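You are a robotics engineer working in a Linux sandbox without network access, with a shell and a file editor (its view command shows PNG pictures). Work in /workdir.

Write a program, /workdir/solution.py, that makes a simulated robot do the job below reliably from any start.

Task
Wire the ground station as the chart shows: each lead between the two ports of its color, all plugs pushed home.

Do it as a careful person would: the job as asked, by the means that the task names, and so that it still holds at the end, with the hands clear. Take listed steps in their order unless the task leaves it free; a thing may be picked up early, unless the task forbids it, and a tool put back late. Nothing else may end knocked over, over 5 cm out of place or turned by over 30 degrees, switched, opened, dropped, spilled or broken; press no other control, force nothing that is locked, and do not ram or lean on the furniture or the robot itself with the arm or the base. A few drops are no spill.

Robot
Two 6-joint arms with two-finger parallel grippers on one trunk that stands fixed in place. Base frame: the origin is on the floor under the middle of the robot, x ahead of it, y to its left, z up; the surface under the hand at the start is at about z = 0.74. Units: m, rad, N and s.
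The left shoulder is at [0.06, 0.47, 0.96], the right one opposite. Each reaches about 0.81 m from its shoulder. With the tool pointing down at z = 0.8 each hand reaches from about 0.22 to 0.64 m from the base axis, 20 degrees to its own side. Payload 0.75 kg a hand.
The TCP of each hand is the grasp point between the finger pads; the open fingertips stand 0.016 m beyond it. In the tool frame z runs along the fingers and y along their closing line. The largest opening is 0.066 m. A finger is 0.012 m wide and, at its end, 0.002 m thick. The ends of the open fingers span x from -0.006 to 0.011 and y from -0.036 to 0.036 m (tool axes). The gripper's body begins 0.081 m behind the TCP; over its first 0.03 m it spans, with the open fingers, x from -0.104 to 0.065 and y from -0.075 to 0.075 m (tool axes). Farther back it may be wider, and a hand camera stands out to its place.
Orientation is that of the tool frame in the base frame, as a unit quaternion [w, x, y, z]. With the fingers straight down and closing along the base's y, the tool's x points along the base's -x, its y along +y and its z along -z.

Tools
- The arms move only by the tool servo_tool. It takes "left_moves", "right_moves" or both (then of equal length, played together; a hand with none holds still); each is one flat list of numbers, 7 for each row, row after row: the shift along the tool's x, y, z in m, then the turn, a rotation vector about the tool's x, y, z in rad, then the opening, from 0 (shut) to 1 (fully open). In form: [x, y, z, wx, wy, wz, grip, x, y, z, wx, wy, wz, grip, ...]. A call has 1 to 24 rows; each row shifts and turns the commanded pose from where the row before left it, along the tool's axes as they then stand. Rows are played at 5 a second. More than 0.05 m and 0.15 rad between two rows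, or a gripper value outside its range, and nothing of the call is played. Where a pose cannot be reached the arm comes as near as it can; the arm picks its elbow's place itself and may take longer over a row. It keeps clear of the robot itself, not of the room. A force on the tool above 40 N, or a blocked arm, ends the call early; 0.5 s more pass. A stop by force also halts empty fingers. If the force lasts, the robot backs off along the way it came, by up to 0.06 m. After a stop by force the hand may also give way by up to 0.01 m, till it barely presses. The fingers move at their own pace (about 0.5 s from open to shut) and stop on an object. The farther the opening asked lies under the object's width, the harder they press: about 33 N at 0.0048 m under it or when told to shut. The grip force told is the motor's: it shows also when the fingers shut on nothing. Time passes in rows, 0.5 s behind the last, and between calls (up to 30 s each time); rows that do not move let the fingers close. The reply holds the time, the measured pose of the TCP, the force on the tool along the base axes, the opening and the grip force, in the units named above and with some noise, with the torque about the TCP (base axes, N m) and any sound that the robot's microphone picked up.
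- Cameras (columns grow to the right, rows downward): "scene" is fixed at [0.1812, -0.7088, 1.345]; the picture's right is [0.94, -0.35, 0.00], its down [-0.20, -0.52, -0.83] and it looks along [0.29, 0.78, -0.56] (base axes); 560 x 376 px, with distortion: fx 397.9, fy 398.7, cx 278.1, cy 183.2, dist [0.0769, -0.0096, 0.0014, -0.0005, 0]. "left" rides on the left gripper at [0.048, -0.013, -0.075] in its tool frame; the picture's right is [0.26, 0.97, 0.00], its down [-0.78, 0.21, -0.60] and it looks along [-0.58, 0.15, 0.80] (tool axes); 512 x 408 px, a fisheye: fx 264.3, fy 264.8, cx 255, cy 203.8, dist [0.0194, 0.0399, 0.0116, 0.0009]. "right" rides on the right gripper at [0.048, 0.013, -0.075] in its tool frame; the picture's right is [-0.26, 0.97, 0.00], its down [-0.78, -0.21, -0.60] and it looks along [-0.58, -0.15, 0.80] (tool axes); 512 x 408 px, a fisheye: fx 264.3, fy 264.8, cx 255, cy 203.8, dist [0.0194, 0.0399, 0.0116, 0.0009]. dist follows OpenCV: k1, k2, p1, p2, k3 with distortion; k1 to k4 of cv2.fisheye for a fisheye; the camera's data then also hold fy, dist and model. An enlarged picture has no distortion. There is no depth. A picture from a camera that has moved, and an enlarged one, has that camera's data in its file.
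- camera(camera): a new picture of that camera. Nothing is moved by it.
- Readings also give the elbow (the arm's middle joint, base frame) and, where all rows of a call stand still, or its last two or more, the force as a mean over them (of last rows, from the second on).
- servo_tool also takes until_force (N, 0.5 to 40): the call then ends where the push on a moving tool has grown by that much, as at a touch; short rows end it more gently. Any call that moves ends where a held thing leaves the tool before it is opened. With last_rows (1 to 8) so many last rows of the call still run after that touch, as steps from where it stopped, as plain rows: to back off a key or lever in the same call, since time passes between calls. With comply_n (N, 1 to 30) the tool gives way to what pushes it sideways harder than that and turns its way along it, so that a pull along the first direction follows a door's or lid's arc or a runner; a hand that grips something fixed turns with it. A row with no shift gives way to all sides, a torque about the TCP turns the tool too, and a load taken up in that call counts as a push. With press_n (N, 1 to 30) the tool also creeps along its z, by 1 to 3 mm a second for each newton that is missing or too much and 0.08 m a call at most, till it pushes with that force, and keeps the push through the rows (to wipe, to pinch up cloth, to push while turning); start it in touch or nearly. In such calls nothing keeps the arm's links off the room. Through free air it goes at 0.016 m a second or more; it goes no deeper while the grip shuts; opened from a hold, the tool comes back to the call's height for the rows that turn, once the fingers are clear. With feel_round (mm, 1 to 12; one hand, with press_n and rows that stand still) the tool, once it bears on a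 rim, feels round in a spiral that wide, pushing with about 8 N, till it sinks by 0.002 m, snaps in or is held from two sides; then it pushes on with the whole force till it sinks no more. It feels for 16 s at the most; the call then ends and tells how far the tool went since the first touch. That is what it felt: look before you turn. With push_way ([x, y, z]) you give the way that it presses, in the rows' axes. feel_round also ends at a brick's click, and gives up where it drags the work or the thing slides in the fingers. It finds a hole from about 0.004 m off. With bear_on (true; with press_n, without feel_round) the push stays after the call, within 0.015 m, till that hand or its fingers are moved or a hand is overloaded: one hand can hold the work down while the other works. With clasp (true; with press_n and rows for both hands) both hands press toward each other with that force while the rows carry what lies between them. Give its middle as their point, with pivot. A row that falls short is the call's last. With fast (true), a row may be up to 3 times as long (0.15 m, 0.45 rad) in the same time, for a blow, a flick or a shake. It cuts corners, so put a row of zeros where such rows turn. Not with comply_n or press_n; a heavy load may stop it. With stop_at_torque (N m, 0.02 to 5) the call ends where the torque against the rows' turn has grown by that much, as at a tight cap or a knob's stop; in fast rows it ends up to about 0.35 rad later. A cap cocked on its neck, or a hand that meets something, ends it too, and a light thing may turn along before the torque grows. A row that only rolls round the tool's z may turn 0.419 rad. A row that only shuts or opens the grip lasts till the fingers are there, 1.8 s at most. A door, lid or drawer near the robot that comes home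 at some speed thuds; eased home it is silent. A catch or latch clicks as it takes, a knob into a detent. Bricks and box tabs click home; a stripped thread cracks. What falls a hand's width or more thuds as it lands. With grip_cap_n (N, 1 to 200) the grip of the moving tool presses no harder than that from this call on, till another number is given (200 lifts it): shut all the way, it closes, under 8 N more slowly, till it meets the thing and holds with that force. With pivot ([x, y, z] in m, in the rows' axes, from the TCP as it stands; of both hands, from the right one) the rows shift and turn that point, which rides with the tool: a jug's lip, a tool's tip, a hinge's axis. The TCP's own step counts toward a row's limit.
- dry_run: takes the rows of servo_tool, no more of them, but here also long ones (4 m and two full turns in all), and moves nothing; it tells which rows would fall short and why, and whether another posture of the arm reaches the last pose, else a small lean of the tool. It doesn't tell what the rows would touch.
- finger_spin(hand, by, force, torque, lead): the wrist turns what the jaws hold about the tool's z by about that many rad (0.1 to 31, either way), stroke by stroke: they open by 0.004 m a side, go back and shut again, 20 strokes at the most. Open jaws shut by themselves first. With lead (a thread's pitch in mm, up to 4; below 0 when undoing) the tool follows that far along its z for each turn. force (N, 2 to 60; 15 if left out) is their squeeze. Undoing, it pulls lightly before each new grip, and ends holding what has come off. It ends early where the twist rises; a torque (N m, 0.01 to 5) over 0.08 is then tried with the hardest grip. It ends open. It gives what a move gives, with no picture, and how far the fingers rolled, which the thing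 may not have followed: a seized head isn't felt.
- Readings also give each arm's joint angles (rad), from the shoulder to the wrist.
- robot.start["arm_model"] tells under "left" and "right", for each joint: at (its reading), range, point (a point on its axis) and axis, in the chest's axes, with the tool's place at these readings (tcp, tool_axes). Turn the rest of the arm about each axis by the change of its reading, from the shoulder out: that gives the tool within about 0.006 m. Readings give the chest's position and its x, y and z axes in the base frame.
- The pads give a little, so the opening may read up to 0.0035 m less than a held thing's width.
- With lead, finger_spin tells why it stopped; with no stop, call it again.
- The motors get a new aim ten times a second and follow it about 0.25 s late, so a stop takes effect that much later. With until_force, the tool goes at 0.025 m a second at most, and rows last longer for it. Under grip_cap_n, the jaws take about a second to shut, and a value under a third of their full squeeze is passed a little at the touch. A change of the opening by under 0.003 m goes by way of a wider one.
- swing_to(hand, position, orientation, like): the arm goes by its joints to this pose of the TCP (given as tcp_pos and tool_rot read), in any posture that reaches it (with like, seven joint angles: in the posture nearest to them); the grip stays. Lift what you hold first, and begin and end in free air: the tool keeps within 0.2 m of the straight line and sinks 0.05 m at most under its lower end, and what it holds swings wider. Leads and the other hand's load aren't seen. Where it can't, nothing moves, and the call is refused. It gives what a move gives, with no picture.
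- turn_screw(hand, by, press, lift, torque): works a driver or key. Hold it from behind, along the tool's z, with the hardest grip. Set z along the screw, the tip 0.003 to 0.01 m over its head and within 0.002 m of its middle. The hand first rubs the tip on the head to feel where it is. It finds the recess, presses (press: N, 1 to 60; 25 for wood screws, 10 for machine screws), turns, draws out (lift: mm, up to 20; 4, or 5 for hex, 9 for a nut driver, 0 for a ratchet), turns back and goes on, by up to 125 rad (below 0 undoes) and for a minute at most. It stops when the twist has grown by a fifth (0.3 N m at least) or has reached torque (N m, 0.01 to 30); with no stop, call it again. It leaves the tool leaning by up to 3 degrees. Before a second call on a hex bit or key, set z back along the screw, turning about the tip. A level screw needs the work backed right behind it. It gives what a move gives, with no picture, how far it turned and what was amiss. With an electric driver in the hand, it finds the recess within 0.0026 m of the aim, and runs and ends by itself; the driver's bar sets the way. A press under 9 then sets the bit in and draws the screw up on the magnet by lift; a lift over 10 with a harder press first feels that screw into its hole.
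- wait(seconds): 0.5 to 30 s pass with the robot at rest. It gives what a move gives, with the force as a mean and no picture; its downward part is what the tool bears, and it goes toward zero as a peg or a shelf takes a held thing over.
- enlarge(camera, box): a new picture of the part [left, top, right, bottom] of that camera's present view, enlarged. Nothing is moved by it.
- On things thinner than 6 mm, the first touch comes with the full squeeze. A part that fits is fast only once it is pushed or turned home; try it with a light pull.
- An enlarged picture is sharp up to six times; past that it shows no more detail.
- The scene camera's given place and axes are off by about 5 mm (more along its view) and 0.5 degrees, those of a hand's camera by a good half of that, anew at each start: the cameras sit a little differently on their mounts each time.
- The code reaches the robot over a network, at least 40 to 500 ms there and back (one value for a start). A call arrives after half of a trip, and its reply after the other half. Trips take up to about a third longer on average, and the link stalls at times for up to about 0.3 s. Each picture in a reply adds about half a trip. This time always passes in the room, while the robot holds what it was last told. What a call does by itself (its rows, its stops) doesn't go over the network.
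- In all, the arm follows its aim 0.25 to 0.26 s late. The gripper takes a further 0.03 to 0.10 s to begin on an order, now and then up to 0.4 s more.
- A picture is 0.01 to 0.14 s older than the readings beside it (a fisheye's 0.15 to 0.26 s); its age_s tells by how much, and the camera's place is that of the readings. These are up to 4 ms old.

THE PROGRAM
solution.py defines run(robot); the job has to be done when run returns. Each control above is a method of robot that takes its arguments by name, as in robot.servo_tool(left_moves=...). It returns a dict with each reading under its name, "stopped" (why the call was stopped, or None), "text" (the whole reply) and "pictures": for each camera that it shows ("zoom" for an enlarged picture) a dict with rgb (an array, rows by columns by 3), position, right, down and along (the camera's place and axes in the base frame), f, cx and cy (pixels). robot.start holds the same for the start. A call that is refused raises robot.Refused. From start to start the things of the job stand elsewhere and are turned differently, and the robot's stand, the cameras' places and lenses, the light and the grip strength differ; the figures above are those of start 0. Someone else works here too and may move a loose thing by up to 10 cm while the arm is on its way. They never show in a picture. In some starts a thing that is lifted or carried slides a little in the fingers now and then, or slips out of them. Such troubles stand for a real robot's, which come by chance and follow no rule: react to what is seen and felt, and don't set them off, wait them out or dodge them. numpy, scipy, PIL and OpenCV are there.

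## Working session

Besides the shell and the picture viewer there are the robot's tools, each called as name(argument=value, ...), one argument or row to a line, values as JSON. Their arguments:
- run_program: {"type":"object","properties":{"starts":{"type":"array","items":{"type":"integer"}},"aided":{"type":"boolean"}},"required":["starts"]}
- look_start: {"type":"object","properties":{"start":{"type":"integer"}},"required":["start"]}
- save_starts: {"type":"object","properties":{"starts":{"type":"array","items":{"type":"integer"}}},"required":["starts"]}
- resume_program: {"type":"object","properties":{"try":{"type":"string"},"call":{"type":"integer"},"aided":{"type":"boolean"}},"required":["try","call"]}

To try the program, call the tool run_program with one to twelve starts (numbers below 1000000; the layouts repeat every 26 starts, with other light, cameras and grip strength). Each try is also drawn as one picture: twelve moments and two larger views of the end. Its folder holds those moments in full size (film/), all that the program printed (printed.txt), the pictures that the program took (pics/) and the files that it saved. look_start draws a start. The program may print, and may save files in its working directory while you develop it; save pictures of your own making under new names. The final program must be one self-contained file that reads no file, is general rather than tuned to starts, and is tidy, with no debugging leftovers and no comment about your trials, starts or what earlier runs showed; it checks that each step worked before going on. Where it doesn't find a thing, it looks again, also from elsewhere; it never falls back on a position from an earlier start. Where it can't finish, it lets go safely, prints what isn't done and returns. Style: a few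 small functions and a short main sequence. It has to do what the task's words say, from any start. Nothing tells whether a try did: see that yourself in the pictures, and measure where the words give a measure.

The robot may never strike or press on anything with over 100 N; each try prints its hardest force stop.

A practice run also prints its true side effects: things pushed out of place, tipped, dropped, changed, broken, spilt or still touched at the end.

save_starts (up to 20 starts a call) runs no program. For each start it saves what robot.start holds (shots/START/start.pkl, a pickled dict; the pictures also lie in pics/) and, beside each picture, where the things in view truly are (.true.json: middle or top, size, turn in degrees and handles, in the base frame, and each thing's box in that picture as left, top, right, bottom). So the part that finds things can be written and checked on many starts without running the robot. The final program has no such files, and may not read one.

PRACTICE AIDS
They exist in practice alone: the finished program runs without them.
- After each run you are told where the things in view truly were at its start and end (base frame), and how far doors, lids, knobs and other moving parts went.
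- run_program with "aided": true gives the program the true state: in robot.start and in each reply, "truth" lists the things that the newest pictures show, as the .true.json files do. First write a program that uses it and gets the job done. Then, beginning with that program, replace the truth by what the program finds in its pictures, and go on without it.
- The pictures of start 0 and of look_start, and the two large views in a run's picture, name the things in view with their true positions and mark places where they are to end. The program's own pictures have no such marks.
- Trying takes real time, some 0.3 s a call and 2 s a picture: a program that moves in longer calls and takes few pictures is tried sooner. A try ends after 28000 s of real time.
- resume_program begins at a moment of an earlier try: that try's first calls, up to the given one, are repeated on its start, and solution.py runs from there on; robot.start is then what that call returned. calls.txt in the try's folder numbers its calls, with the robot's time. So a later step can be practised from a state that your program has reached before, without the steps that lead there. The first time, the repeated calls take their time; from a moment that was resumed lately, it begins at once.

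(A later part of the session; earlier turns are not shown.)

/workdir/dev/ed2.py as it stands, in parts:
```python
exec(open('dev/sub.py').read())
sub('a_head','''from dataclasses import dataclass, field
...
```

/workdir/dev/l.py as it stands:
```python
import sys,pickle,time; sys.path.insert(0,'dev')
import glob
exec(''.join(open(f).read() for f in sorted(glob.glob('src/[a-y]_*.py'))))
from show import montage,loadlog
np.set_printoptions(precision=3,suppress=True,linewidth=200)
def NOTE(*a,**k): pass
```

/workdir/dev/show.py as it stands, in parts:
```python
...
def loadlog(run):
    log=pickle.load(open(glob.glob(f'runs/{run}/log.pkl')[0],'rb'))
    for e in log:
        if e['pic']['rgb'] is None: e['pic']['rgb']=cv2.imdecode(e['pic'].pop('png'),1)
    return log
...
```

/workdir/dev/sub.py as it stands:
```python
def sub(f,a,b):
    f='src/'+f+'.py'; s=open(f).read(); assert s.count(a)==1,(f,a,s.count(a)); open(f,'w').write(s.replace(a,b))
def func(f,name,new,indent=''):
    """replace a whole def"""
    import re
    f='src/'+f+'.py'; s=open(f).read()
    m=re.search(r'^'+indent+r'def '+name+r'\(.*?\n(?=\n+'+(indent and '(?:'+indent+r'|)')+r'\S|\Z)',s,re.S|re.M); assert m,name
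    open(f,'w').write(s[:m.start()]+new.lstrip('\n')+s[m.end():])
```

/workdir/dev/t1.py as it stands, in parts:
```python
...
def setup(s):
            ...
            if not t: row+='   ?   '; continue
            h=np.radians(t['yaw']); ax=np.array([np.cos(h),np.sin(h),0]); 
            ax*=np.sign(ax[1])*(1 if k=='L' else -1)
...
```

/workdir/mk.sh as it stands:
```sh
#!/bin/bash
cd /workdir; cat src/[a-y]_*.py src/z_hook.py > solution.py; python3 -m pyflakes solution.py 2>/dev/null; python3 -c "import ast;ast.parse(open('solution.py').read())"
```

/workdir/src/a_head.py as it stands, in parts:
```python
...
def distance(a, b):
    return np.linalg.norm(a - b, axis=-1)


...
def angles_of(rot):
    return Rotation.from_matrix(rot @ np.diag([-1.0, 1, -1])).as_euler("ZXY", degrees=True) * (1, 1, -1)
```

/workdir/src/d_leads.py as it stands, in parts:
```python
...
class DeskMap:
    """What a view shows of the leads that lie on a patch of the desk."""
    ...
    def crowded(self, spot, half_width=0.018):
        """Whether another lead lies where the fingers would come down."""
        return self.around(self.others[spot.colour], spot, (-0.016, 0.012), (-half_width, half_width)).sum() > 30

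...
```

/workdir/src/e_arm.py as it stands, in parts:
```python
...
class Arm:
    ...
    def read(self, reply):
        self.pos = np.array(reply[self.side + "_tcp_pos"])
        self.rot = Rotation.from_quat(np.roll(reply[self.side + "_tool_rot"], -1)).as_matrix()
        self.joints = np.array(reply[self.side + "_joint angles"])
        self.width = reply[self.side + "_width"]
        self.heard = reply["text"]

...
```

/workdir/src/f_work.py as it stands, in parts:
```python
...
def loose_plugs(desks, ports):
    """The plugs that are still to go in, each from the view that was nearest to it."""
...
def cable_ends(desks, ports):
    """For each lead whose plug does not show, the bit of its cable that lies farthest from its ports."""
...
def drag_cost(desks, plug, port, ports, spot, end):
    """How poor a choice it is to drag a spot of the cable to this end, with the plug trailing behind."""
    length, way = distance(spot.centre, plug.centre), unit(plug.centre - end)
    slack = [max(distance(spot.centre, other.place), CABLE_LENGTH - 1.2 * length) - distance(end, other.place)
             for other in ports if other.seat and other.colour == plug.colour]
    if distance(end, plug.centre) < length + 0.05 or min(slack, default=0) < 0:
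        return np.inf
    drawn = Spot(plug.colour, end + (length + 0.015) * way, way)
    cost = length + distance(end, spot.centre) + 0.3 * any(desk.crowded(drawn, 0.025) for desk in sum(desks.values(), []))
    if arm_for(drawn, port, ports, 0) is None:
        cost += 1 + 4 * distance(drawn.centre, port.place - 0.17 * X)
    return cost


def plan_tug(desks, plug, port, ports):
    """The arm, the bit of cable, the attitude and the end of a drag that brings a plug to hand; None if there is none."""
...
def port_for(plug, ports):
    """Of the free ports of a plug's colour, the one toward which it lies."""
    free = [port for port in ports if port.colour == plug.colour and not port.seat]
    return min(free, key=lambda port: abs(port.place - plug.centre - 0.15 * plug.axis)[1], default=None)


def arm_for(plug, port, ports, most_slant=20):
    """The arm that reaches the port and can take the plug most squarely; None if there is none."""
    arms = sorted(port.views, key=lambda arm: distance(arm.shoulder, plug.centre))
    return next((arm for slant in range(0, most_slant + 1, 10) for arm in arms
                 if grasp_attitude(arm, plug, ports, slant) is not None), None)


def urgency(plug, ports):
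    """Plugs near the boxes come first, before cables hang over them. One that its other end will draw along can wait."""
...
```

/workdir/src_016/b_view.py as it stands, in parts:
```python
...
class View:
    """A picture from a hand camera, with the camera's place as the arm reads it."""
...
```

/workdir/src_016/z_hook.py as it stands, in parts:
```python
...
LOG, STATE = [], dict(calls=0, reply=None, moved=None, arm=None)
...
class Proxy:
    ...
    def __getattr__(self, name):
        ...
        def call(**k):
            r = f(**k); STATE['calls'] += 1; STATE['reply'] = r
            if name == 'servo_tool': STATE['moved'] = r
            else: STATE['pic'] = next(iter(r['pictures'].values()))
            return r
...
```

```bash
cd /workdir && sed -i "s/h=np.radians(t\['yaw'\])/h=np.radians(t['yaw']-90)/" dev/t1.py && python3 dev/t1.py | head -26
```

```text
 0 +0.00 l  l  l  lr lr r  r  r  |  rL:tug rR:l0  bL:l0  bR:r0  yL:l0  yR:r2  gL:tug gR:r0 
 1 +0.00 l  l  l  lr lr r  r  r  |  rL:l0  rR:l0  bL:l0  bR:r0  yL:l2  yR:r0  gL:tug gR:r0 
 2 +0.00 l  l  l  lr lr r  r  r  |  rL:l0  rR:tug bL:l0  bR:r0  yL:l0  yR:r0  gL:tug gR:r0 
 3 +0.05 l  l  l  l  lr lr r  r  |  rL:l0  rR:l0  bL:l0  bR:r0  yL:l2  yR:r1  gL:l0  gR:r0 
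 4 +0.00 l  l  l  lr lr r  r  r  |  rL:l0  rR:tug bL:l0  bR:r0  yL:l0  yR:r0! gL:tug gR:r0 
 5 +0.00 l  l  l  lr lr r  r  r  |  rL:l0  rR:tug bL:l0  bR:r0  yL:tug yR:r0  gL:tug gR:r0 
 6 +0.05 l  l  l  l  lr lr r  r  |  rL:l2  rR:tug bL:l0  bR:r0  yL:tug yR:r0  gL:l0  gR:r0 
 7 +0.00 l  l  l  lr lr r  r  r  |  rL:tug rR:tug bL:l0  bR:r0! yL:l0  yR:tug gL:tug gR:r0 
 8 +0.00 l  l  l  lr lr r  r  r  |  rL:l0  rR:l0  bL:l0  bR:r0  yL:l0  yR:r1  gL:r1  gR:r0 
 9 +0.00 l  l  l  lr lr r  r  r  |  rL:l0  rR:tug bL:l0  bR:r0  yL:tug yR:r0  gL:tug gR:r0 
10 +0.00 l  l  l  lr lr r  r  r  |  rL:tug rR:tug bL:l0  bR:r0! yL:l0  yR:r0! gL:tug gR:r0 
11 +0.00 l  l  l  lr lr r  r  r  |  rL:l0  rR:tug bL:l0  bR:r0  yL:tug yR:r2  gL:tug gR:r0 
12 +0.00 l  l  l  lr lr r  r  r  |  rL:l0  rR:tug bL:l0  bR:r0  yL:l0  yR:tug gL:tug gR:r0 
13 -0.05 l  l  l  lr r  r  r  r  |  rL:l0  rR:tug bL:l0  bR:r0  yL:l0! yR:r0  gL:r0  gR:r0 
14 -0.10 l  l  lr lr r  r  r  r  |  rL:l1  rR:r0  bL:tug bR:r0  yL:l0! yR:r2  gL:tug gR:r0 
15 +0.05 l  l  l  l  lr lr r  r  |  rL:l0  rR:l0  bL:l0  bR:r0  yL:tug yR:r0  gL:l0  gR:r0 
16 +0.10 l  l  l  l  l  lr r  r  |  rL:l0  rR:l0  bL:l0  bR:r0  yL:l0  yR:l1  gL:l0  gR:r2!
17 +0.00 l  l  l  lr lr r  r  r  |  rL:tug rR:tug bL:l0  bR:r0  yL:l0  yR:r0  gL:tug gR:r0 
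18 -0.10 l  l  lr lr r  r  r  r  |  rL:l2  rR:r0  bL:l2! bR:r0  yL:l0  yR:r1  gL:r0  gR:r0 
19 +0.00 l  l  l  lr lr r  r  r  |  rL:l0  rR:tug bL:l0  bR:r0  yL:l0  yR:r0  gL:tug gR:r0 
20 +0.10 l  l  l  l  l  lr r  r  |  rL:tug rR:tug bL:l0  bR:r0  yL:l1  yR:l1  gL:l0  gR:r0 
21 +0.00 l  l  l  lr lr r  r  r  |  rL:l0  rR:tug bL:l0  bR:r0  yL:tug yR:r0  gL:tug gR:r0 
22 +0.00 l  l  l  lr lr r  r  r  |  rL:l2  rR:tug bL:l0  bR:r0! yL:l0  yR:r1  gL:tug gR:r0!
23 +0.00 l  l  l  lr lr r  r  r  |  rL:l0  rR:tug bL:l0  bR:r0  yL:l1  yR:tug gL:tug gR:r0 
24 +0.00 l  l  l  lr lr r  r  r  |  rL:l0  rR:tug bL:l0  bR:r0  yL:tug yR:r2  gL:tug gR:r0 
25 +0.05 l  l  l  l  lr lr r  r  |  rL:l0  rR:l1  bL:l0  bR:r0! yL:l0  yR:r0  gL:l0  gR:r0 
```

```bash
cd /workdir && cat > dev/t2.py <<'EOF'
exec(open('dev/t1.py').read().split("if __name__")[0])
def NOTE(*a,**k): print(a,k)
def desks_of(run,lo,hi,arms,tag='loose_plugs'):
    D={a:[] for a in arms}
    for e in loadlog(run):
        if e['tag'] in ('loose_plugs','look_over') and lo<=e['call']<=hi:
            D[arms[e['side']=='right']].append(DeskMap(View(e['pic'],e['balance'],e['shift']),np.array([0.36,e['pos'][1]]),(0.21,0.24)))
    return D
if __name__=='__main__':
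  for s,run,lo,hi in ((13,'016_start13',580,602),(0,'016_start0',78,100)):
    arms,ports,T,off=setup(s); D=desks_of(run,lo,hi,arms)
    if s==13:
        for p in ports: p.seat=None if p.box+p.label=='POWERA' else 1
    t=time.time(); P=loose_plugs(D,ports); print(time.time()-t)
    for pl in P:
        port=port_for(pl,ports); a=arm_for(pl,port,ports)
        print(pl.colour,pl.centre,pl.axis,port.box,port.label,a and a.side,round(urgency(pl,ports),3),pl.seen_in.crowded(pl))
        if a is None:
            t=time.time(); d=plan_tug(D,pl,port,ports); print('   ',d and (d[0].side,d[1].centre,d[1].axis,angles_of(d[2]),d[3]),time.time()-t)
    t=time.time(); print([(b.colour,b.centre) for b in cable_ends(D,ports)],time.time()-t)
EOF
python3 dev/t2.py
```

```text
0.1547379493713379
red [ 0.382 -0.214  0.746] [-0.1   -0.995  0.   ] POWER A None 0.342 True
('plan',) {'cost': 0.25941819987977044, 'n': 897}
    ('right', array([ 0.383, -0.096,  0.746]), array([ 0.125,  0.992, -0.   ]), array([82.807,  0.   , 30.   ]), array([0.42 , 0.04 , 0.746])) 0.6890966892242432
[('red', array([ 0.382, -0.226,  0.747]))] 0.06436800956726074
0.11832952499389648
green [ 0.27  -0.183  0.746] [-0.12  -0.993  0.   ] MONITOR AV right 0.27 False
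green [0.305 0.298 0.746] [ 0.09   0.996 -0.   ] RECORDER OUT None 0.155 False
('plan',) {'cost': 0.18419356644044543, 'n': 585}
    ('left', array([0.301, 0.251, 0.746]), array([-0.001,  1.   , -0.   ]), array([90.083,  0.   , 30.   ]), array([0.26 , 0.12 , 0.746])) 0.6462428569793701
blue [ 0.313 -0.274  0.746] [-0.101 -0.995 -0.   ] MONITOR DC right 0.313 False
blue [0.326 0.209 0.746] [0.028 1.    0.   ] POWER B left 0.326 False
yellow [0.414 0.238 0.747] [-0.041  0.999 -0.   ] RECEIVER AV left 0.414 False
red [ 0.377 -0.096  0.747] [-0.062 -0.998  0.   ] POWER A left 0.377 False
yellow [ 0.473 -0.243  0.747] [ 0.06  -0.998  0.   ] RECORDER IN None 0.473 False
('plan',) {'cost': 0.15328318467355428, 'n': 798}
    ('right', array([ 0.46 , -0.199,  0.746]), array([ 0.08 , -0.997,  0.   ]), array([-65.409,   0.   ,  30.   ]), array([ 0.42 , -0.16 ,  0.747])) 1.2797255516052246
red [0.48  0.357 0.747] [0.074 0.997 0.   ] RECEIVER DC None 0.48 False
('plan',) {'cost': 0.16316029713741623, 'n': 752}
    ('left', array([0.478, 0.311, 0.746]), array([0.168, 0.986, 0.   ]), array([60.348,  0.   , 30.   ]), array([0.42 , 0.28 , 0.747])) 1.0156400203704834
[('red', array([ 0.364, -0.082,  0.746])), ('green', array([0.311, 0.307, 0.747])), ('yellow', array([ 0.471, -0.217,  0.746])), ('blue', array([ 0.316, -0.276,  0.746]))] 0.22553324699401855
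```

```bash
cd /workdir && python3 - <<'EOF'
exec(open('dev/sub.py').read())
sub('f_work','''    cost = length + distance(end, spot.centre) + 0.3 * any(desk.crowded(drawn, 0.025) for desk in sum(desks.values(), []))
''','''    cost = length + distance(end, spot.centre) + 3 * max(0, drawn.centre[0] - (port.place[0] - 0.11))
    cost += 0.3 * any(desk.crowded(drawn, 0.025) for desk in sum(desks.values(), []))
''')
sub('z_hook',"""            r = f(**k); STATE['calls'] += 1""","""            r = f(**k); STATE['calls'] += 1; STATE['time'] = r.get('time')""")
EOF
./mk.sh
```

```text
(no output)
```

run_program(
  starts=[5,10,13,18],
  aided=true,
)

```text
start 5: the program ran to its end; ended at 2049 s after 1952 calls; force stops 10, the hardest at 47 N; side effects: none; picture: runs/017_start5/film.png
truly, at the start (base frame, m): red lead middle [0.445, 0.067, 0.743]; red plug middle [0.423, 0.313, 0.746], turned -173.0 degrees; red plug middle [0.496, -0.173, 0.746], turned -167.0 degrees; blue lead middle [0.331, 0.064, 0.743]; blue plug middle [0.339, 0.312, 0.746], turned 178.0 degrees; blue plug middle [0.324, -0.183, 0.746], turned 178.0 degrees; yellow lead middle [0.463, -0.036, 0.744]; yellow plug middle [0.515, 0.209, 0.746], turned 168.0 degrees; yellow plug middle [0.394, -0.276, 0.746], turned 162.0 degrees; green lead middle [0.276, 0.1, 0.743]; green plug middle [0.275, 0.35, 0.746], turned -180.0 degrees; green plug middle [0.278, -0.15, 0.746], turned -180.0 degrees; blue stick end middle [0.395, 0.415, 0.759], turned -90.0 degrees; blue stick end middle [0.445, 0.415, 0.759], turned -90.0 degrees; peg block middle [0.42, 0.415, 0.747], turned -90.0 degrees; wiring chart middle [0.707, -0.012, 0.923], turned -100.0 degrees
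truly, at the end (base frame, m): red lead middle [0.392, 0.192, 0.758]; red plug middle [0.517, 0.27, 0.78], turned 91.0 degrees; red plug middle [0.517, 0.115, 0.78], turned -89.0 degrees; blue lead middle [0.405, -0.076, 0.757]; blue plug middle [0.517, 0.055, 0.78], turned 89.0 degrees; blue plug middle [0.517, -0.21, 0.78], turned -92.0 degrees; yellow lead middle [0.484, 0.119, 0.755]; yellow plug middle [0.519, 0.21, 0.78], turned 91.0 degrees; yellow plug middle [0.519, -0.04, 0.78], turned -90.0 degrees; green lead middle [0.392, -0.183, 0.758]; green plug middle [0.519, -0.1, 0.78], turned 87.0 degrees; green plug middle [0.519, -0.27, 0.78], turned -89.0 degrees; blue stick end middle [0.395, 0.415, 0.759], turned -90.0 degrees; peg block middle [0.42, 0.415, 0.747], turned -90.0 degrees; blue stick end middle [0.445, 0.415, 0.759], turned -90.0 degrees; stick gimbal middle [0.38, 0.485, 0.762], turned -90.0 degrees
.499, 0.21, 0.78] 89.0 90
1887 before err=[-2.4 -0.4 -0.8] F[-2.3 1.4 0.7] w10.8  true [0.502, 0.21, 0.78] 89.0 90
1888 push err=[-0.1 -0.2 -0.1] lead=0.20 F[-3.0 1.5 0.5] w10.8  true [0.504, 0.21, 0.78] 90.0 90
1889 push err=[2.2 0.0 0.1] lead=0.40 F[-2.6 0.9 1.1] w10.8  true [0.506, 0.21, 0.781] 90.0 90
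1890 push err=[4.0 -0.1 -0.6] lead=1.10 F[-2.6 1.9 1.6] w10.8  true [0.508, 0.21, 0.78] 90.0 90
1891 push err=[5.0 -0.7 -0.8] lead=2.60 F[-5.4 3.6 1.8] w10.8  true [0.509, 0.21, 0.78] 89.0 90
1892 push err=[7.4 -0.2 -0.7] lead=2.70 F[-4.7 1.2 0.8] w10.8  true [0.512, 0.21, 0.78] 89.0 90
1893 push err=[9.0 -0.3 -0.7] lead=3.60 F[-7.9 2.0 4.8] w10.8  true [0.513, 0.21, 0.78] 89.0 90
1894 push err=[9.6 -0.7 -1.1] lead=5.50 F[-9.4 3.0 4.5] w10.8  true [0.514, 0.21, 0.78] 90.0 90
1895 push err=[10.7 -0.9 -1.1] lead=6.90 F[-12.9 6.4 6.6] w10.8  true [0.515, 0.21, 0.78] 90.0 90
1896 push err=[14.4 -0.8 -1.0] lead=5.70 F[-10.9 4.8 5.4] w10.8 snap true [0.519, 0.21, 0.78] 91.0 90
1897 push err=[14.6 -0.9 -1.3] lead=8.00 F[-14.5 6.2 8.1] w10.8  true [0.519, 0.21, 0.78] 91.0 90
1902   fit q=0.91 tool=[10.4 -2.8 -28.4] yaw_pitch=[-0.7 -0.7] w=25.70 true=([0.519, 0.21, 0.78], 91.0, 90)
1902 seated port=RECEIVERAV off=[-0.4 -0.7 -1.7]
1910   fit q=0.93 tool=[14.1 -2.5 -35.4] yaw_pitch=[-0.4 1.7] w=25.70 true=([0.517, 0.27, 0.78], 91.0, 90)
1910 seated port=RECEIVERDC off=[-1.9 -1.6 -2.2]
1915   fit q=0.91 tool=[11.9 -2.4 -37.6] yaw_pitch=[-0.3 -1.3] w=25.70 true=([0.519, 0.21, 0.78], 91.0, 90)
1915 seated port=RECEIVERAV off=[0.2 -0.6 -2.5]
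1920   fit q=0.91 tool=[9.5 -2.4 -34.1] yaw_pitch=[-0.3 2.7] w=25.70 true=([0.517, 0.115, 0.78], -89.0, 91)
1920 seated port=POWERA off=[-2.0 -2.3 -0.8]
1925   fit q=0.91 tool=[10.9 -3.4 -31.6] yaw_pitch=[-1.4 2.2] w=25.70 true=([0.517, 0.055, 0.78], 89.0, 90)
1925 seated port=POWERB off=[-2.5 -2.5 0.1]
1933   fit q=0.91 tool=[17.4 3.5 -37.4] yaw_pitch=[-0.2 3.8] w=26.00 true=([0.519, -0.04, 0.78], -90.0, 90)
1933 seated port=RECORDERIN off=[2.8 0.8 -1.8]
1938   fit q=0.91 tool=[17.9 5.2 -35.5] yaw_pitch=[0.4 4.8] w=26.00 true=([0.519, -0.1, 0.78], 87.0, 90)
1938 seated port=RECORDEROUT off=[2.2 0.9 -0.8]
1943   fit q=0.91 tool=[16.0 2.9 -33.8] yaw_pitch=[-0.1 2.1] w=26.00 true=([0.517, -0.21, 0.78], -92.0, 89)
1943 seated port=MONITORDC off=[-0.0 1.2 1.6]
1948   fit q=0.89 tool=[20.0 2.0 -33.6] yaw_pitch=[-0.4 4.0] w=26.00 true=([0.519, -0.27, 0.78], -89.0, 91)
1948 seated port=MONITORAV off=[0.0 1.0 1.5]
All eight plugs are home.

start 10: the program ran to its end; ended at 2235 s after 1827 calls; force stops 0; side effects: none; picture: runs/017_start10/film.png
truly, at the start (base frame, m): red lead middle [0.493, 0.016, 0.743]; red plug middle [0.522, 0.262, 0.746], turned 173.0 degrees; red plug middle [0.464, -0.23, 0.746], turned 173.0 degrees; blue lead middle [0.385, 0.132, 0.743]; blue plug middle [0.439, 0.373, 0.746], turned 168.0 degrees; blue plug middle [0.333, -0.111, 0.746], turned 168.0 degrees; yellow lead middle [0.389, 0.112, 0.744]; yellow plug middle [0.348, 0.358, 0.746], turned -171.0 degrees; yellow plug middle [0.427, -0.135, 0.746], turned -171.0 degrees; green lead middle [0.247, 0.003, 0.743]; green plug middle [0.249, 0.253, 0.746], turned 180.0 degrees; green plug middle [0.245, -0.247, 0.746], turned 180.0 degrees; wiring chart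 middle [0.73, 0.095, 0.923], turned -97.0 degrees
truly, at the end (base frame, m): red lead middle [0.408, 0.194, 0.758]; red plug middle [0.517, 0.32, 0.78], turned 93.0 degrees; red plug middle [0.517, 0.165, 0.78], turned -90.0 degrees; blue lead middle [0.419, 0.011, 0.764]; blue plug middle [0.517, 0.105, 0.78], turned 91.0 degrees; blue plug middle [0.517, -0.16, 0.78], turned -90.0 degrees; yellow lead middle [0.409, 0.118, 0.767]; yellow plug middle [0.519, 0.26, 0.78], turned 90.0 degrees; yellow plug middle [0.519, 0.01, 0.78], turned -87.0 degrees; green lead middle [0.327, -0.167, 0.752]; green plug middle [0.519, -0.05, 0.78], turned 86.0 degrees; green plug middle [0.243, -0.386, 0.746], turned 179.0 degrees; blue stick end middle [0.395, 0.465, 0.759], turned -90.0 degrees; peg block middle [0.42, 0.465, 0.747], turned -90.0 degrees; blue stick end middle [0.445, 0.465, 0.759], turned -90.0 degrees; stick gimbal middle [0.38, 0.535, 0.762], turned -90.0 degrees
 30.0] end=[0.260 -0.240 0.747]
the right arm did not get through: out of reach
1536 handle colour=green at=[0.233 -0.391 0.747] port=MONITORAV arm=right awkward=False crowded=False
1542   fit q=0.89 tool=[0.1 1.9 -31.0] yaw_pitch=[0.8 3.6] w=25.80 true=([0.243, -0.386, 0.746], 179.0, 90)
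the right arm did not get through: out of reach
1571 handle colour=green at=[0.233 -0.391 0.747] port=MONITORAV arm=right awkward=True crowded=False
1571 plan cost=0.16 n=516
1571 tug arm=right at=[0.230 -0.300 0.746] angles=[-90.8 0.0 30.0] end=[0.260 -0.240 0.747]
the right arm did not get through: out of reach
1606 handle colour=green at=[0.233 -0.390 0.747] port=MONITORAV arm=right awkward=False crowded=False
1612   fit q=0.91 tool=[-1.4 3.2 -30.2] yaw_pitch=[0.7 3.5] w=25.80 true=([0.243, -0.386, 0.746], 179.0, 90)
the right arm did not get through: out of reach
1641 handle colour=green at=[0.233 -0.391 0.747] port=MONITORAV arm=right awkward=True crowded=False
1641 plan cost=0.12 n=523
1641 tug arm=right at=[0.235 -0.344 0.746] angles=[-86.0 0.0 30.0] end=[0.260 -0.280 0.747]
the right arm did not get through: out of reach
1676 handle colour=green at=[0.233 -0.391 0.747] port=MONITORAV arm=right awkward=False crowded=False
1682   fit q=0.91 tool=[-0.6 1.5 -32.4] yaw_pitch=[0.7 3.5] w=25.80 true=([0.243, -0.386, 0.746], 179.0, 90)
the right arm did not get through: out of reach
1699 resync off=[4.6 -1.3 8.8]
1711 handle colour=green at=[0.234 -0.392 0.747] port=MONITORAV arm=right awkward=True crowded=False
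1711 plan cost=0.16 n=517
1711 tug arm=right at=[0.233 -0.326 0.746] angles=[-81.5 0.0 30.0] end=[0.260 -0.240 0.747]
the right arm did not get through: out of reach
1746 handle colour=green at=[0.233 -0.391 0.747] port=MONITORAV arm=right awkward=False crowded=False
1752   fit q=0.91 tool=[-0.5 4.5 -31.7] yaw_pitch=[0.7 3.9] w=25.80 true=([0.243, -0.386, 0.746], 179.0, 90)
the right arm did not get through: out of reach
1781 handle colour=green at=[0.234 -0.391 0.747] port=MONITORAV arm=right awkward=True crowded=False
1781 plan cost=0.16 n=512
1781 tug arm=right at=[0.231 -0.302 0.746] angles=[-89.9 0.0 30.0] end=[0.260 -0.240 0.747]
the right arm did not get through: out of reach
1816 handle colour=green at=[0.233 -0.391 0.747] port=MONITORAV arm=right awkward=False crowded=False
1822   fit q=0.89 tool=[-2.9 2.8 -31.8] yaw_pitch=[1.1 3.1] w=25.80 true=([0.243, -0.386, 0.746], 179.0, 90)
the right arm did not get through: out of reach
Not plugged in: MONITOR AV

start 13: the program ran to its end; ended at 777 s after 797 calls; force stops 0; side effects: none; picture: runs/017_start13/film.png
truly, at the start (base frame, m): red lead middle [0.349, 0.025, 0.743]; red plug middle [0.317, 0.27, 0.746], turned -173.0 degrees; red plug middle [0.381, -0.219, 0.746], turned -175.0 degrees; blue lead middle [0.36, 0.045, 0.744]; blue plug middle [0.424, 0.284, 0.746], turned 169.0 degrees; blue plug middle [0.313, -0.194, 0.746], turned 178.0 degrees; yellow lead middle [0.41, -0.093, 0.743]; yellow plug middle [0.411, 0.157, 0.746], turned 175.0 degrees; yellow plug middle [0.419, -0.343, 0.746], turned -178.0 degrees; green lead middle [0.273, -0.076, 0.743]; green plug middle [0.241, 0.172, 0.746], turned -173.0 degrees; green plug middle [0.304, -0.324, 0.746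], turned -173.0 degrees; blue stick end middle [0.395, 0.365, 0.759], turned -90.0 degrees; blue stick end middle [0.445, 0.365, 0.759], turned -90.0 degrees; peg block middle [0.42, 0.365, 0.747], turned -90.0 degrees; wiring chart middle [0.715, 0.043, 0.923], turned -80.0 degrees
truly, at the end (base frame, m): red lead middle [0.396, 0.121, 0.758]; red plug middle [0.517, 0.22, 0.78], turned 90.0 degrees; red plug middle [0.517, 0.065, 0.78], turned -91.0 degrees; blue lead middle [0.425, -0.087, 0.765]; blue plug middle [0.517, 0.005, 0.78], turned 91.0 degrees; blue plug middle [0.517, -0.26, 0.78], turned -90.0 degrees; yellow lead middle [0.399, 0.031, 0.759]; yellow plug middle [0.519, 0.16, 0.78], turned 90.0 degrees; yellow plug middle [0.519, -0.09, 0.78], turned -89.0 degrees; green lead middle [0.392, -0.233, 0.759]; green plug middle [0.519, -0.15, 0.78], turned 92.0 degrees; green plug middle [0.519, -0.32, 0.78], turned -90.0 degrees; blue stick end middle [0.395, 0.365, 0.759], turned -90.0 degrees; peg block middle [0.42, 0.365, 0.747], turned -90.0 degrees; blue stick end middle [0.445, 0.365, 0.759], turned -90.0 degrees; stick gimbal middle [0.38, 0.435, 0.762], turned -90.0 degrees
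err=[1.7 0.4 -0.5] lead=-0.30 F[-1.7 -1.8 1.1] w10.9  true [0.505, -0.15, 0.78] 87.0 89
 733 push err=[3.9 0.1 0.0] lead=-0.00 F[-2.6 -3.3 1.2] w10.9  true [0.507, -0.15, 0.78] 87.0 89
 734 push err=[4.9 -0.1 -0.1] lead=1.50 F[-4.0 -3.2 1.6] w10.9  true [0.508, -0.15, 0.78] 87.0 89
 735 push err=[7.4 0.2 -0.3] lead=1.50 F[-4.6 -2.3 2.4] w10.9  true [0.511, -0.15, 0.78] 88.0 89
 736 push err=[8.8 -0.2 -0.5] lead=2.60 F[-7.8 -4.7 3.9] w10.9  true [0.512, -0.15, 0.78] 88.0 89
 737 push err=[10.4 0.0 -0.3] lead=3.50 F[-9.0 -4.2 3.9] w10.9  true [0.513, -0.15, 0.78] 88.0 89
 738 push err=[11.1 0.3 -1.0] lead=5.30 F[-11.8 -5.4 5.7] w10.9  true [0.514, -0.15, 0.78] 89.0 90
 739 push err=[11.6 0.5 -1.3] lead=7.30 F[-13.1 -7.7 5.9] w10.9  true [0.515, -0.149, 0.78] 90.0 91
 740 push err=[12.4 0.5 -1.7] lead=9.00 F[-15.4 -9.1 7.7] w10.9  true [0.515, -0.149, 0.779] 93.0 92
 741 push err=[15.8 0.5 -1.9] lead=8.10 F[-15.6 -7.4 8.5] w10.9 snap true [0.519, -0.149, 0.779] 95.0 93
 742 push err=[15.8 0.5 -1.9] lead=10.60 F[-17.9 -10.4 9.8] w10.9  true [0.519, -0.149, 0.779] 95.0 93
 747   fit q=0.89 tool=[6.6 -2.1 -30.7] yaw_pitch=[0.8 3.6] w=25.90 true=([0.519, -0.15, 0.78], 92.0, 91)
 747 seated port=RECORDEROUT off=[1.4 0.2 -0.9]
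 755   fit q=0.91 tool=[12.9 -0.3 -36.1] yaw_pitch=[0.1 2.8] w=25.90 true=([0.517, 0.22, 0.78], 90.0, 90)
 755 seated port=RECEIVERDC off=[-1.1 -0.9 -1.3]
 760   fit q=0.91 tool=[14.9 -0.2 -38.2] yaw_pitch=[0.5 3.2] w=25.90 true=([0.519, 0.16, 0.78], 90.0, 90)
 760 seated port=RECEIVERAV off=[0.8 -0.1 -1.9]
 765   fit q=0.91 tool=[13.3 -1.2 -38.4] yaw_pitch=[0.5 2.6] w=25.90 true=([0.517, 0.065, 0.78], -91.0, 90)
 765 seated port=POWERA off=[-0.9 -1.5 -1.3]
 770   fit q=0.91 tool=[12.9 -0.5 -36.2] yaw_pitch=[0.3 4.7] w=25.90 true=([0.517, 0.005, 0.78], 91.0, 91)
 770 seated port=POWERB off=[-1.8 -1.3 -0.2]
 778   fit q=0.89 tool=[14.0 -5.5 -40.4] yaw_pitch=[-0.8 3.8] w=25.90 true=([0.519, -0.09, 0.78], -89.0, 91)
 778 seated port=RECORDERIN off=[1.7 -0.2 -0.9]
 783   fit q=0.91 tool=[11.0 -6.2 -39.9] yaw_pitch=[0.5 3.4] w=25.90 true=([0.519, -0.15, 0.78], 92.0, 91)
 783 seated port=RECORDEROUT off=[1.4 0.3 -0.6]
 788   fit q=0.89 tool=[12.2 -5.8 -38.7] yaw_pitch=[-0.5 2.1] w=25.90 true=([0.517, -0.26, 0.78], -90.0, 90)
 788 seated port=MONITORDC off=[-0.5 1.2 1.8]
 793   fit q=0.87 tool=[13.0 -7.8 -37.3] yaw_pitch=[-0.7 2.3] w=25.90 true=([0.519, -0.32, 0.78], -90.0, 90)
 793 seated port=MONITORAV off=[-0.3 0.8 2.2]
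All eight plugs are home.

start 18: the program ran to its end; ended at 1974 s after 2044 calls; force stops 1, the hardest at 40 N; side effects: none; picture: runs/017_start18/film.png
truly, at the start (base frame, m): red lead middle [0.447, -0.027, 0.744]; red plug middle [0.49, 0.216, 0.746], turned 166.0 degrees; red plug middle [0.445, -0.273, 0.746], turned -172.0 degrees; blue lead middle [0.411, -0.128, 0.744]; blue plug middle [0.467, 0.109, 0.746], turned 165.0 degrees; blue plug middle [0.351, -0.363, 0.746], turned 171.0 degrees; yellow lead middle [0.393, -0.04, 0.744]; yellow plug middle [0.321, 0.198, 0.746], turned -167.0 degrees; yellow plug middle [0.461, -0.277, 0.746], turned -172.0 degrees; green lead middle [0.226, -0.118, 0.743]; green plug middle [0.227, 0.133, 0.746], turned 180.0 degrees; green plug middle [0.225, -0.367, 0.746], turned 180.0 degrees; blue stick end middle [0.395, 0.315, 0.759], turned -90.0 degrees; blue stick end middle [0.445, 0.315, 0.759], turned -90.0 degrees; peg block middle [0.42, 0.315, 0.747], turned -90.0 degrees; stick gimbal middle [0.38, 0.385, 0.762], turned -90.0 degrees
truly, at the end (base frame, m): red lead middle [0.399, 0.113, 0.756]; red plug middle [0.517, 0.17, 0.78], turned 92.0 degrees; red plug middle [0.517, 0.016, 0.78], turned -91.0 degrees; blue lead middle [0.346, -0.013, 0.751]; blue plug middle [0.393, 0.011, 0.746], turned 57.0 degrees; blue plug middle [0.516, -0.046, 0.78], turned -82.0 degrees; yellow lead middle [0.399, -0.014, 0.758]; yellow plug middle [0.519, 0.11, 0.78], turned 91.0 degrees; green lead middle [0.225, -0.118, 0.743]; green plug middle [0.227, 0.133, 0.746], turned 180.0 degrees; green plug middle [0.225, -0.367, 0.746], turned 180.0 degrees; blue stick end middle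 [0.395, 0.315, 0.759], turned -90.0 degrees; peg block middle [0.42, 0.315, 0.747], turned -90.0 degrees; blue stick end middle [0.445, 0.315, 0.759], turned -90.0 degrees; stick gimbal middle [0.465, 0.385, 0.762], turned -90.0 degrees
 -0.1 0.0] lead=1.00 F[-6.6 -6.5 4.0] w10.8  true [0.51, -0.045, 0.78] -91.0 90
1759 push err=[6.1 0.4 0.4] lead=1.50 F[-9.6 -8.4 6.1] w10.8  true [0.511, -0.045, 0.78] -94.0 89
1760 push err=[6.9 0.5 0.6] lead=3.20 F[-11.1 -9.6 8.0] w10.8  true [0.512, -0.045, 0.78] -95.0 89
1761 push err=[7.6 0.5 -1.0] lead=5.00 F[-12.6 -8.5 7.0] w10.8  true [0.513, -0.045, 0.779] -81.0 92
1762 push err=[10.2 0.3 -1.1] lead=4.90 F[-10.5 -8.4 6.5] w10.8 snap true [0.515, -0.045, 0.779] -79.0 92
1763 push err=[11.7 0.5 -1.0] lead=5.90 F[-13.5 -11.3 8.2] w10.8  true [0.517, -0.045, 0.779] -80.0 92
1768   fit q=0.53 tool=[15.7 13.8 -9.3] yaw_pitch=[3.5 2.3] w=25.90 true=([0.516, -0.046, 0.78], -83.0, 90)
1768 seated port=POWERB off=[-0.5 -1.3 0.7]
1796 handle colour=green at=[0.223 -0.342 0.746] port=MONITORAV arm=right awkward=True crowded=False
1796 plan cost=0.15 n=472
1796 tug arm=right at=[0.224 -0.275 0.746] angles=[-83.0 0.0 30.0] end=[0.260 -0.200 0.746]
the right arm did not get through: out of reach
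1828 handle colour=green at=[0.227 0.130 0.746] port=RECORDEROUT arm=right awkward=False crowded=False
1834   fit failed q=0.40
from close by, the green plug did not lie to hand
1862 handle colour=green at=[0.223 -0.341 0.746] port=MONITORAV arm=right awkward=False crowded=False
the right arm did not get through: out of reach
1894 handle colour=green at=[0.228 0.130 0.746] port=RECORDEROUT arm=right awkward=True crowded=False
1894 plan cost=0.20 n=504
1894 tug arm=left at=[0.232 0.035 0.746] angles=[-98.4 0.0 30.0] end=[0.300 -0.000 0.746]
the left arm did not get through: out of reach
1932 handle colour=green at=[0.223 -0.341 0.746] port=MONITORAV arm=right awkward=True crowded=False
1932 plan cost=0.15 n=470
1932 tug arm=right at=[0.223 -0.254 0.746] angles=[-90.1 0.0 30.0] end=[0.260 -0.200 0.746]
the right arm did not get through: out of reach
1964 handle colour=green at=[0.228 0.130 0.746] port=RECORDEROUT arm=right awkward=False crowded=False
1970   fit failed q=0.42
from close by, the green plug did not lie to hand
1998 handle colour=green at=[0.223 -0.342 0.746] port=MONITORAV arm=right awkward=False crowded=False
the right arm did not get through: out of reach
2030 handle colour=green at=[0.228 0.130 0.746] port=RECORDEROUT arm=right awkward=True crowded=False
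2030 plan cost=0.19 n=601
2030 tug arm=left at=[0.229 0.075 0.746] angles=[-103.4 0.0 30.0] end=[0.300 0.040 0.746]
the left arm did not get through: out of reach
Not plugged in: RECORDER OUT, MONITOR AV
```

```bash
cd /workdir; cat > dev/s.sh <<'EOF'
#!/bin/bash
# compact summary of a run
grep -vE '^ *[0-9]+ (  down|before|tips|  fit q|box|mount|seated|plan)' runs/$1/printed.txt | awk '/ push /{last=$0; if(index($0,"snap")) {print $0; last=""; skip=1} else if(skip){last=""}; next} {if(last!="")print last; last=""; skip=0; print}' | cut -c1-140
EOF
dev/s.sh 017_start5 | grep -v ' line '
```

```text
 101 handle colour=yellow at=[0.498 0.220 0.747] port=RECEIVERAV arm=None awkward=True crowded=False
 101 tug arm=left at=[0.484 0.176 0.746] angles=[65.1 0.0 30.0] end=[0.340 0.160 0.747]
 119  shut at=[-0.1 3.1 0.8] slant=-30.00 w=2.40
 121 dragged w=2.20
 151 handle colour=red at=[0.493 -0.166 0.747] port=POWERA arm=None awkward=True crowded=False
 151 tug arm=right at=[0.477 -0.103 0.746] angles=[-49.0 0.0 30.0] end=[0.380 -0.040 0.747]
 173  shut at=[-2.0 0.4 -1.5] slant=30.00 w=2.20
 175 dragged w=2.20
 205 handle colour=red at=[0.427 -0.091 0.746] port=POWERA arm=left awkward=False crowded=False
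 226  shut at=[4.4 0.0 2.3] slant=0.00 w=11.00
 250 push err=[9.5 -2.0 -0.8] lead=10.60 F[-14.4 6.9 6.9] w11.0 snap true [0.517, 0.115, 0.78] -92.0 90
 284 handle colour=red at=[0.413 0.335 0.746] port=RECEIVERDC arm=left awkward=False crowded=False
 304  shut at=[0.3 1.7 1.9] slant=-0.00 w=11.40
 325 push err=[9.1 -0.6 -0.9] lead=6.00 F[-9.2 1.3 3.3] w11.2 snap true [0.516, 0.27, 0.78] 89.0 90
 359 handle colour=yellow at=[0.328 0.208 0.746] port=RECEIVERAV arm=left awkward=True crowded=True
 359 tug arm=right at=[0.330 0.043 0.746] angles=[92.6 0.0 30.0] end=[0.420 -0.000 0.746]
 378  shut at=[-0.1 -5.3 2.7] slant=0.00 w=2.40
 380 dragged w=2.40
 410 handle colour=yellow at=[0.405 -0.272 0.747] port=RECORDERIN arm=right awkward=False crowded=False
 426  shut at=[-0.7 -3.0 2.1] slant=0.00 w=11.00
 449 push err=[15.2 0.1 -0.6] lead=4.80 F[-9.2 -7.9 5.4] w11.0 snap true [0.518, -0.04, 0.78] -90.0 89
 483 handle colour=yellow at=[0.334 0.208 0.746] port=RECEIVERAV arm=left awkward=False crowded=True
 493   fit failed q=0.16
from close by, the yellow plug did not lie to hand
 521 handle colour=yellow at=[0.340 0.241 0.746] port=RECEIVERAV arm=None awkward=True crowded=True
 521 tug arm=left at=[0.427 0.244 0.746] angles=[-4.4 0.0 30.0] end=[0.420 0.080 0.746]
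the left arm did not get through: stopped in row 1 (left hand): the force on the tool passed its limit at 40 N (the readings are from after 
 568 handle colour=blue at=[0.329 0.322 0.746] port=POWERB arm=left awkward=False crowded=False
 584  shut at=[0.9 5.7 1.5] slant=-0.00 w=11.00
 609 push err=[3.9 -1.2 -0.3] lead=8.90 F[-11.4 6.7 5.7] w11.0  true [0.512, 0.055, 0.779] 95.0 93
 629 push err=[4.0 -1.5 0.2] lead=8.30 F[-14.2 9.1 7.5] w11.0  true [0.513, 0.055, 0.779] 95.0 92
 647 push err=[-1.6 -3.7 -2.3] lead=9.70 F[-6.9 2.6 0.7] w11.0  true [0.507, 0.052, 0.773] 89.0 90
 663 push err=[3.9 -1.6 0.2] lead=9.10 F[-11.8 7.7 6.6] w11.0  true [0.513, 0.055, 0.78] 90.0 90
 676 push err=[-0.8 -3.2 0.2] lead=8.60 F[-8.5 4.9 4.7] w11.0  true [0.509, 0.055, 0.778] 90.0 90
 691 push err=[-1.7 -2.8 -0.4] lead=9.30 F[-7.2 3.1 2.7] w11.0  true [0.508, 0.052, 0.777] 89.0 90
the blue plug did not snap into POWER B
 722 handle colour=blue at=[0.427 0.091 0.746] port=POWERB arm=left awkward=False crowded=False
 740  shut at=[2.1 3.0 2.2] slant=0.00 w=11.00
 765 push err=[7.5 -1.8 0.4] lead=7.90 F[-10.0 7.3 5.7] w11.0 snap true [0.515, 0.055, 0.78] 92.0 91
 799 handle colour=blue at=[0.336 -0.248 0.746] port=MONITORDC arm=right awkward=False crowded=False
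 818  shut at=[0.4 -5.7 1.6] slant=0.00 w=11.00
 839 push err=[10.7 0.1 0.1] lead=4.50 F[-9.9 -3.8 7.0] w11.0 snap true [0.515, -0.21, 0.78] -91.0 89
 873 handle colour=yellow at=[0.344 0.247 0.747] port=RECEIVERAV arm=None awkward=True crowded=True
 873 tug arm=left at=[0.399 0.250 0.746] angles=[-0.4 0.0 30.0] end=[0.380 0.120 0.747]
from close by, the cable did not lie to hand
 908 handle colour=green at=[0.273 -0.144 0.746] port=MONITORAV arm=right awkward=False crowded=False
 927  shut at=[-4.1 -1.0 1.8] slant=-0.00 w=11.00
 953 push err=[16.0 0.1 -0.8] lead=4.10 F[-10.1 -3.6 4.7] w11.0 snap true [0.519, -0.27, 0.78] -88.0 91
 987 handle colour=green at=[0.268 0.130 0.746] port=RECORDEROUT arm=right awkward=False crowded=False
1009  shut at=[0.1 -1.0 1.9] slant=-0.00 w=11.00
1035 push err=[14.9 0.4 -0.5] lead=5.30 F[-10.8 -6.7 6.2] w11.0 snap true [0.518, -0.1, 0.78] 86.0 89
1069 handle colour=yellow at=[0.344 0.247 0.747] port=RECEIVERAV arm=None awkward=True crowded=True
1069 tug arm=left at=[0.413 0.249 0.746] angles=[-4.8 0.0 30.0] end=[0.420 0.120 0.747]
the left arm did not get through: stopped in row 1 (left hand): the force on the tool passed its limit at 45 N (the readings are from after 
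1121 handle colour=yellow at=[0.344 0.253 0.747] port=RECEIVERAV arm=None awkward=True crowded=True
1121 tug arm=left at=[0.431 0.249 0.746] angles=[-0.2 0.0 30.0] end=[0.420 0.120 0.747]
1141  shut at=[2.5 7.3 2.1] slant=10.00 w=2.40
1143 dragged w=2.20
1173 handle colour=yellow at=[0.334 0.143 0.746] port=RECEIVERAV arm=left awkward=False crowded=False
1183   fit failed q=0.42
from close by, the yellow plug did not lie to hand
1211 handle colour=yellow at=[0.334 0.143 0.746] port=RECEIVERAV arm=left awkward=False crowded=False
1217   fit failed q=0.44
from close by, the yellow plug did not lie to hand
1245 handle colour=yellow at=[0.334 0.143 0.746] port=RECEIVERAV arm=left awkward=True crowded=False
1245 tug arm=left at=[0.375 0.170 0.746] angles=[27.1 0.0 30.0] end=[0.420 0.240 0.746]
1262  shut at=[1.6 7.4 2.3] slant=-0.00 w=2.40
1264 dragged w=2.20
1294 handle colour=yellow at=[0.356 0.221 0.746] port=RECEIVERAV arm=None awkward=True crowded=True
1294 tug arm=left at=[0.429 0.239 0.746] angles=[3.6 0.0 30.0] end=[0.420 0.080 0.746]
the left arm did not get through: stopped in row 1 (left hand): the force on the tool passed its limit at 40 N (the readings are from after 
1341 handle colour=yellow at=[0.353 0.223 0.747] port=RECEIVERAV arm=left awkward=False crowded=True
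1347   fit failed q=0.44
from close by, the yellow plug did not lie to hand
1375 handle colour=yellow at=[0.353 0.223 0.746] port=RECEIVERAV arm=left awkward=True crowded=True
1375 tug arm=left at=[0.439 0.241 0.746] angles=[-0.1 0.0 30.0] end=[0.420 0.080 0.746]
the left arm did not get through: stopped in row 1 (left hand): the force on the tool passed its limit at 42 N (the readings are from after 
1425 resync off=[3.6 10.7 -2.7]
1425 handle colour=yellow at=[0.347 0.228 0.746] port=RECEIVERAV arm=left awkward=False crowded=True
1442  shut at=[-0.5 -6.0 -0.1] slant=18.91 w=12.10
the yellow plug sits badly in the fingers
1475 handle colour=yellow at=[0.342 0.236 0.746] port=RECEIVERAV arm=left awkward=True crowded=True
1475 tug arm=left at=[0.396 0.256 0.746] angles=[2.1 0.0 30.0] end=[0.380 0.120 0.746]
the left arm did not get through: stopped in row 1 (left hand): the force on the tool passed its limit at 40 N (the readings are from after 
1524 handle colour=yellow at=[0.339 0.246 0.746] port=RECEIVERAV arm=None awkward=True crowded=True
1524 tug arm=left at=[0.405 0.254 0.746] angles=[3.5 0.0 30.0] end=[0.380 0.120 0.746]
the left arm did not get through: stopped in row 1 (left hand): the force on the tool passed its limit at 43 N (the readings are from after 
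1571 handle colour=yellow at=[0.340 0.255 0.747] port=RECEIVERAV arm=None awkward=True crowded=True
1571 tug arm=left at=[0.425 0.253 0.746] angles=[-2.6 0.0 30.0] end=[0.420 0.120 0.747]
the left arm did not get through: stopped in row 1 (left hand): the force on the tool passed its limit at 40 N (the readings are from after 
1616 handle colour=yellow at=[0.341 0.255 0.746] port=RECEIVERAV arm=None awkward=True crowded=True
1616 tug arm=left at=[0.389 0.260 0.746] angles=[-3.4 0.0 30.0] end=[0.380 0.160 0.746]
the left arm did not get through: stopped in row 1 (left hand): the force on the tool passed its limit at 47 N (the readings are from after 
1668 handle colour=yellow at=[0.341 0.253 0.747] port=RECEIVERAV arm=None awkward=True crowded=True
1668 tug arm=left at=[0.413 0.255 0.746] angles=[-1.3 0.0 30.0] end=[0.420 0.120 0.747]
the left arm did not get through: stopped in row 1 (left hand): the force on the tool passed its limit at 42 N (the readings are from after 
1715 handle colour=yellow at=[0.343 0.254 0.746] port=RECEIVERAV arm=None awkward=True crowded=True
1715 tug arm=left at=[0.429 0.255 0.746] angles=[-1.5 0.0 30.0] end=[0.420 0.120 0.746]
the left arm did not get through: stopped in row 1 (left hand): the force on the tool passed its limit at 40 N (the readings are from after 
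1761 handle colour=yellow at=[0.339 0.253 0.747] port=RECEIVERAV arm=None awkward=True crowded=True
1761 tug arm=left at=[0.387 0.259 0.746] angles=[-4.1 0.0 30.0] end=[0.380 0.160 0.747]
1780  shut at=[-1.1 -4.3 6.0] slant=40.00 w=2.90
1782 dragged w=2.60
1812 resync off=[-3.8 6.8 -7.2]
1812 handle colour=yellow at=[0.342 0.156 0.747] port=RECEIVERAV arm=left awkward=False crowded=False
1818   fit failed q=0.47
from close by, the yellow plug did not lie to hand
1846 handle colour=yellow at=[0.342 0.157 0.746] port=RECEIVERAV arm=left awkward=False crowded=False
1868  shut at=[1.4 -0.2 3.9] slant=0.00 w=11.00
1896 push err=[14.4 -0.8 -1.0] lead=5.70 F[-10.9 4.8 5.4] w10.8 snap true [0.519, 0.21, 0.78] 91.0 90
All eight plugs are home.
```

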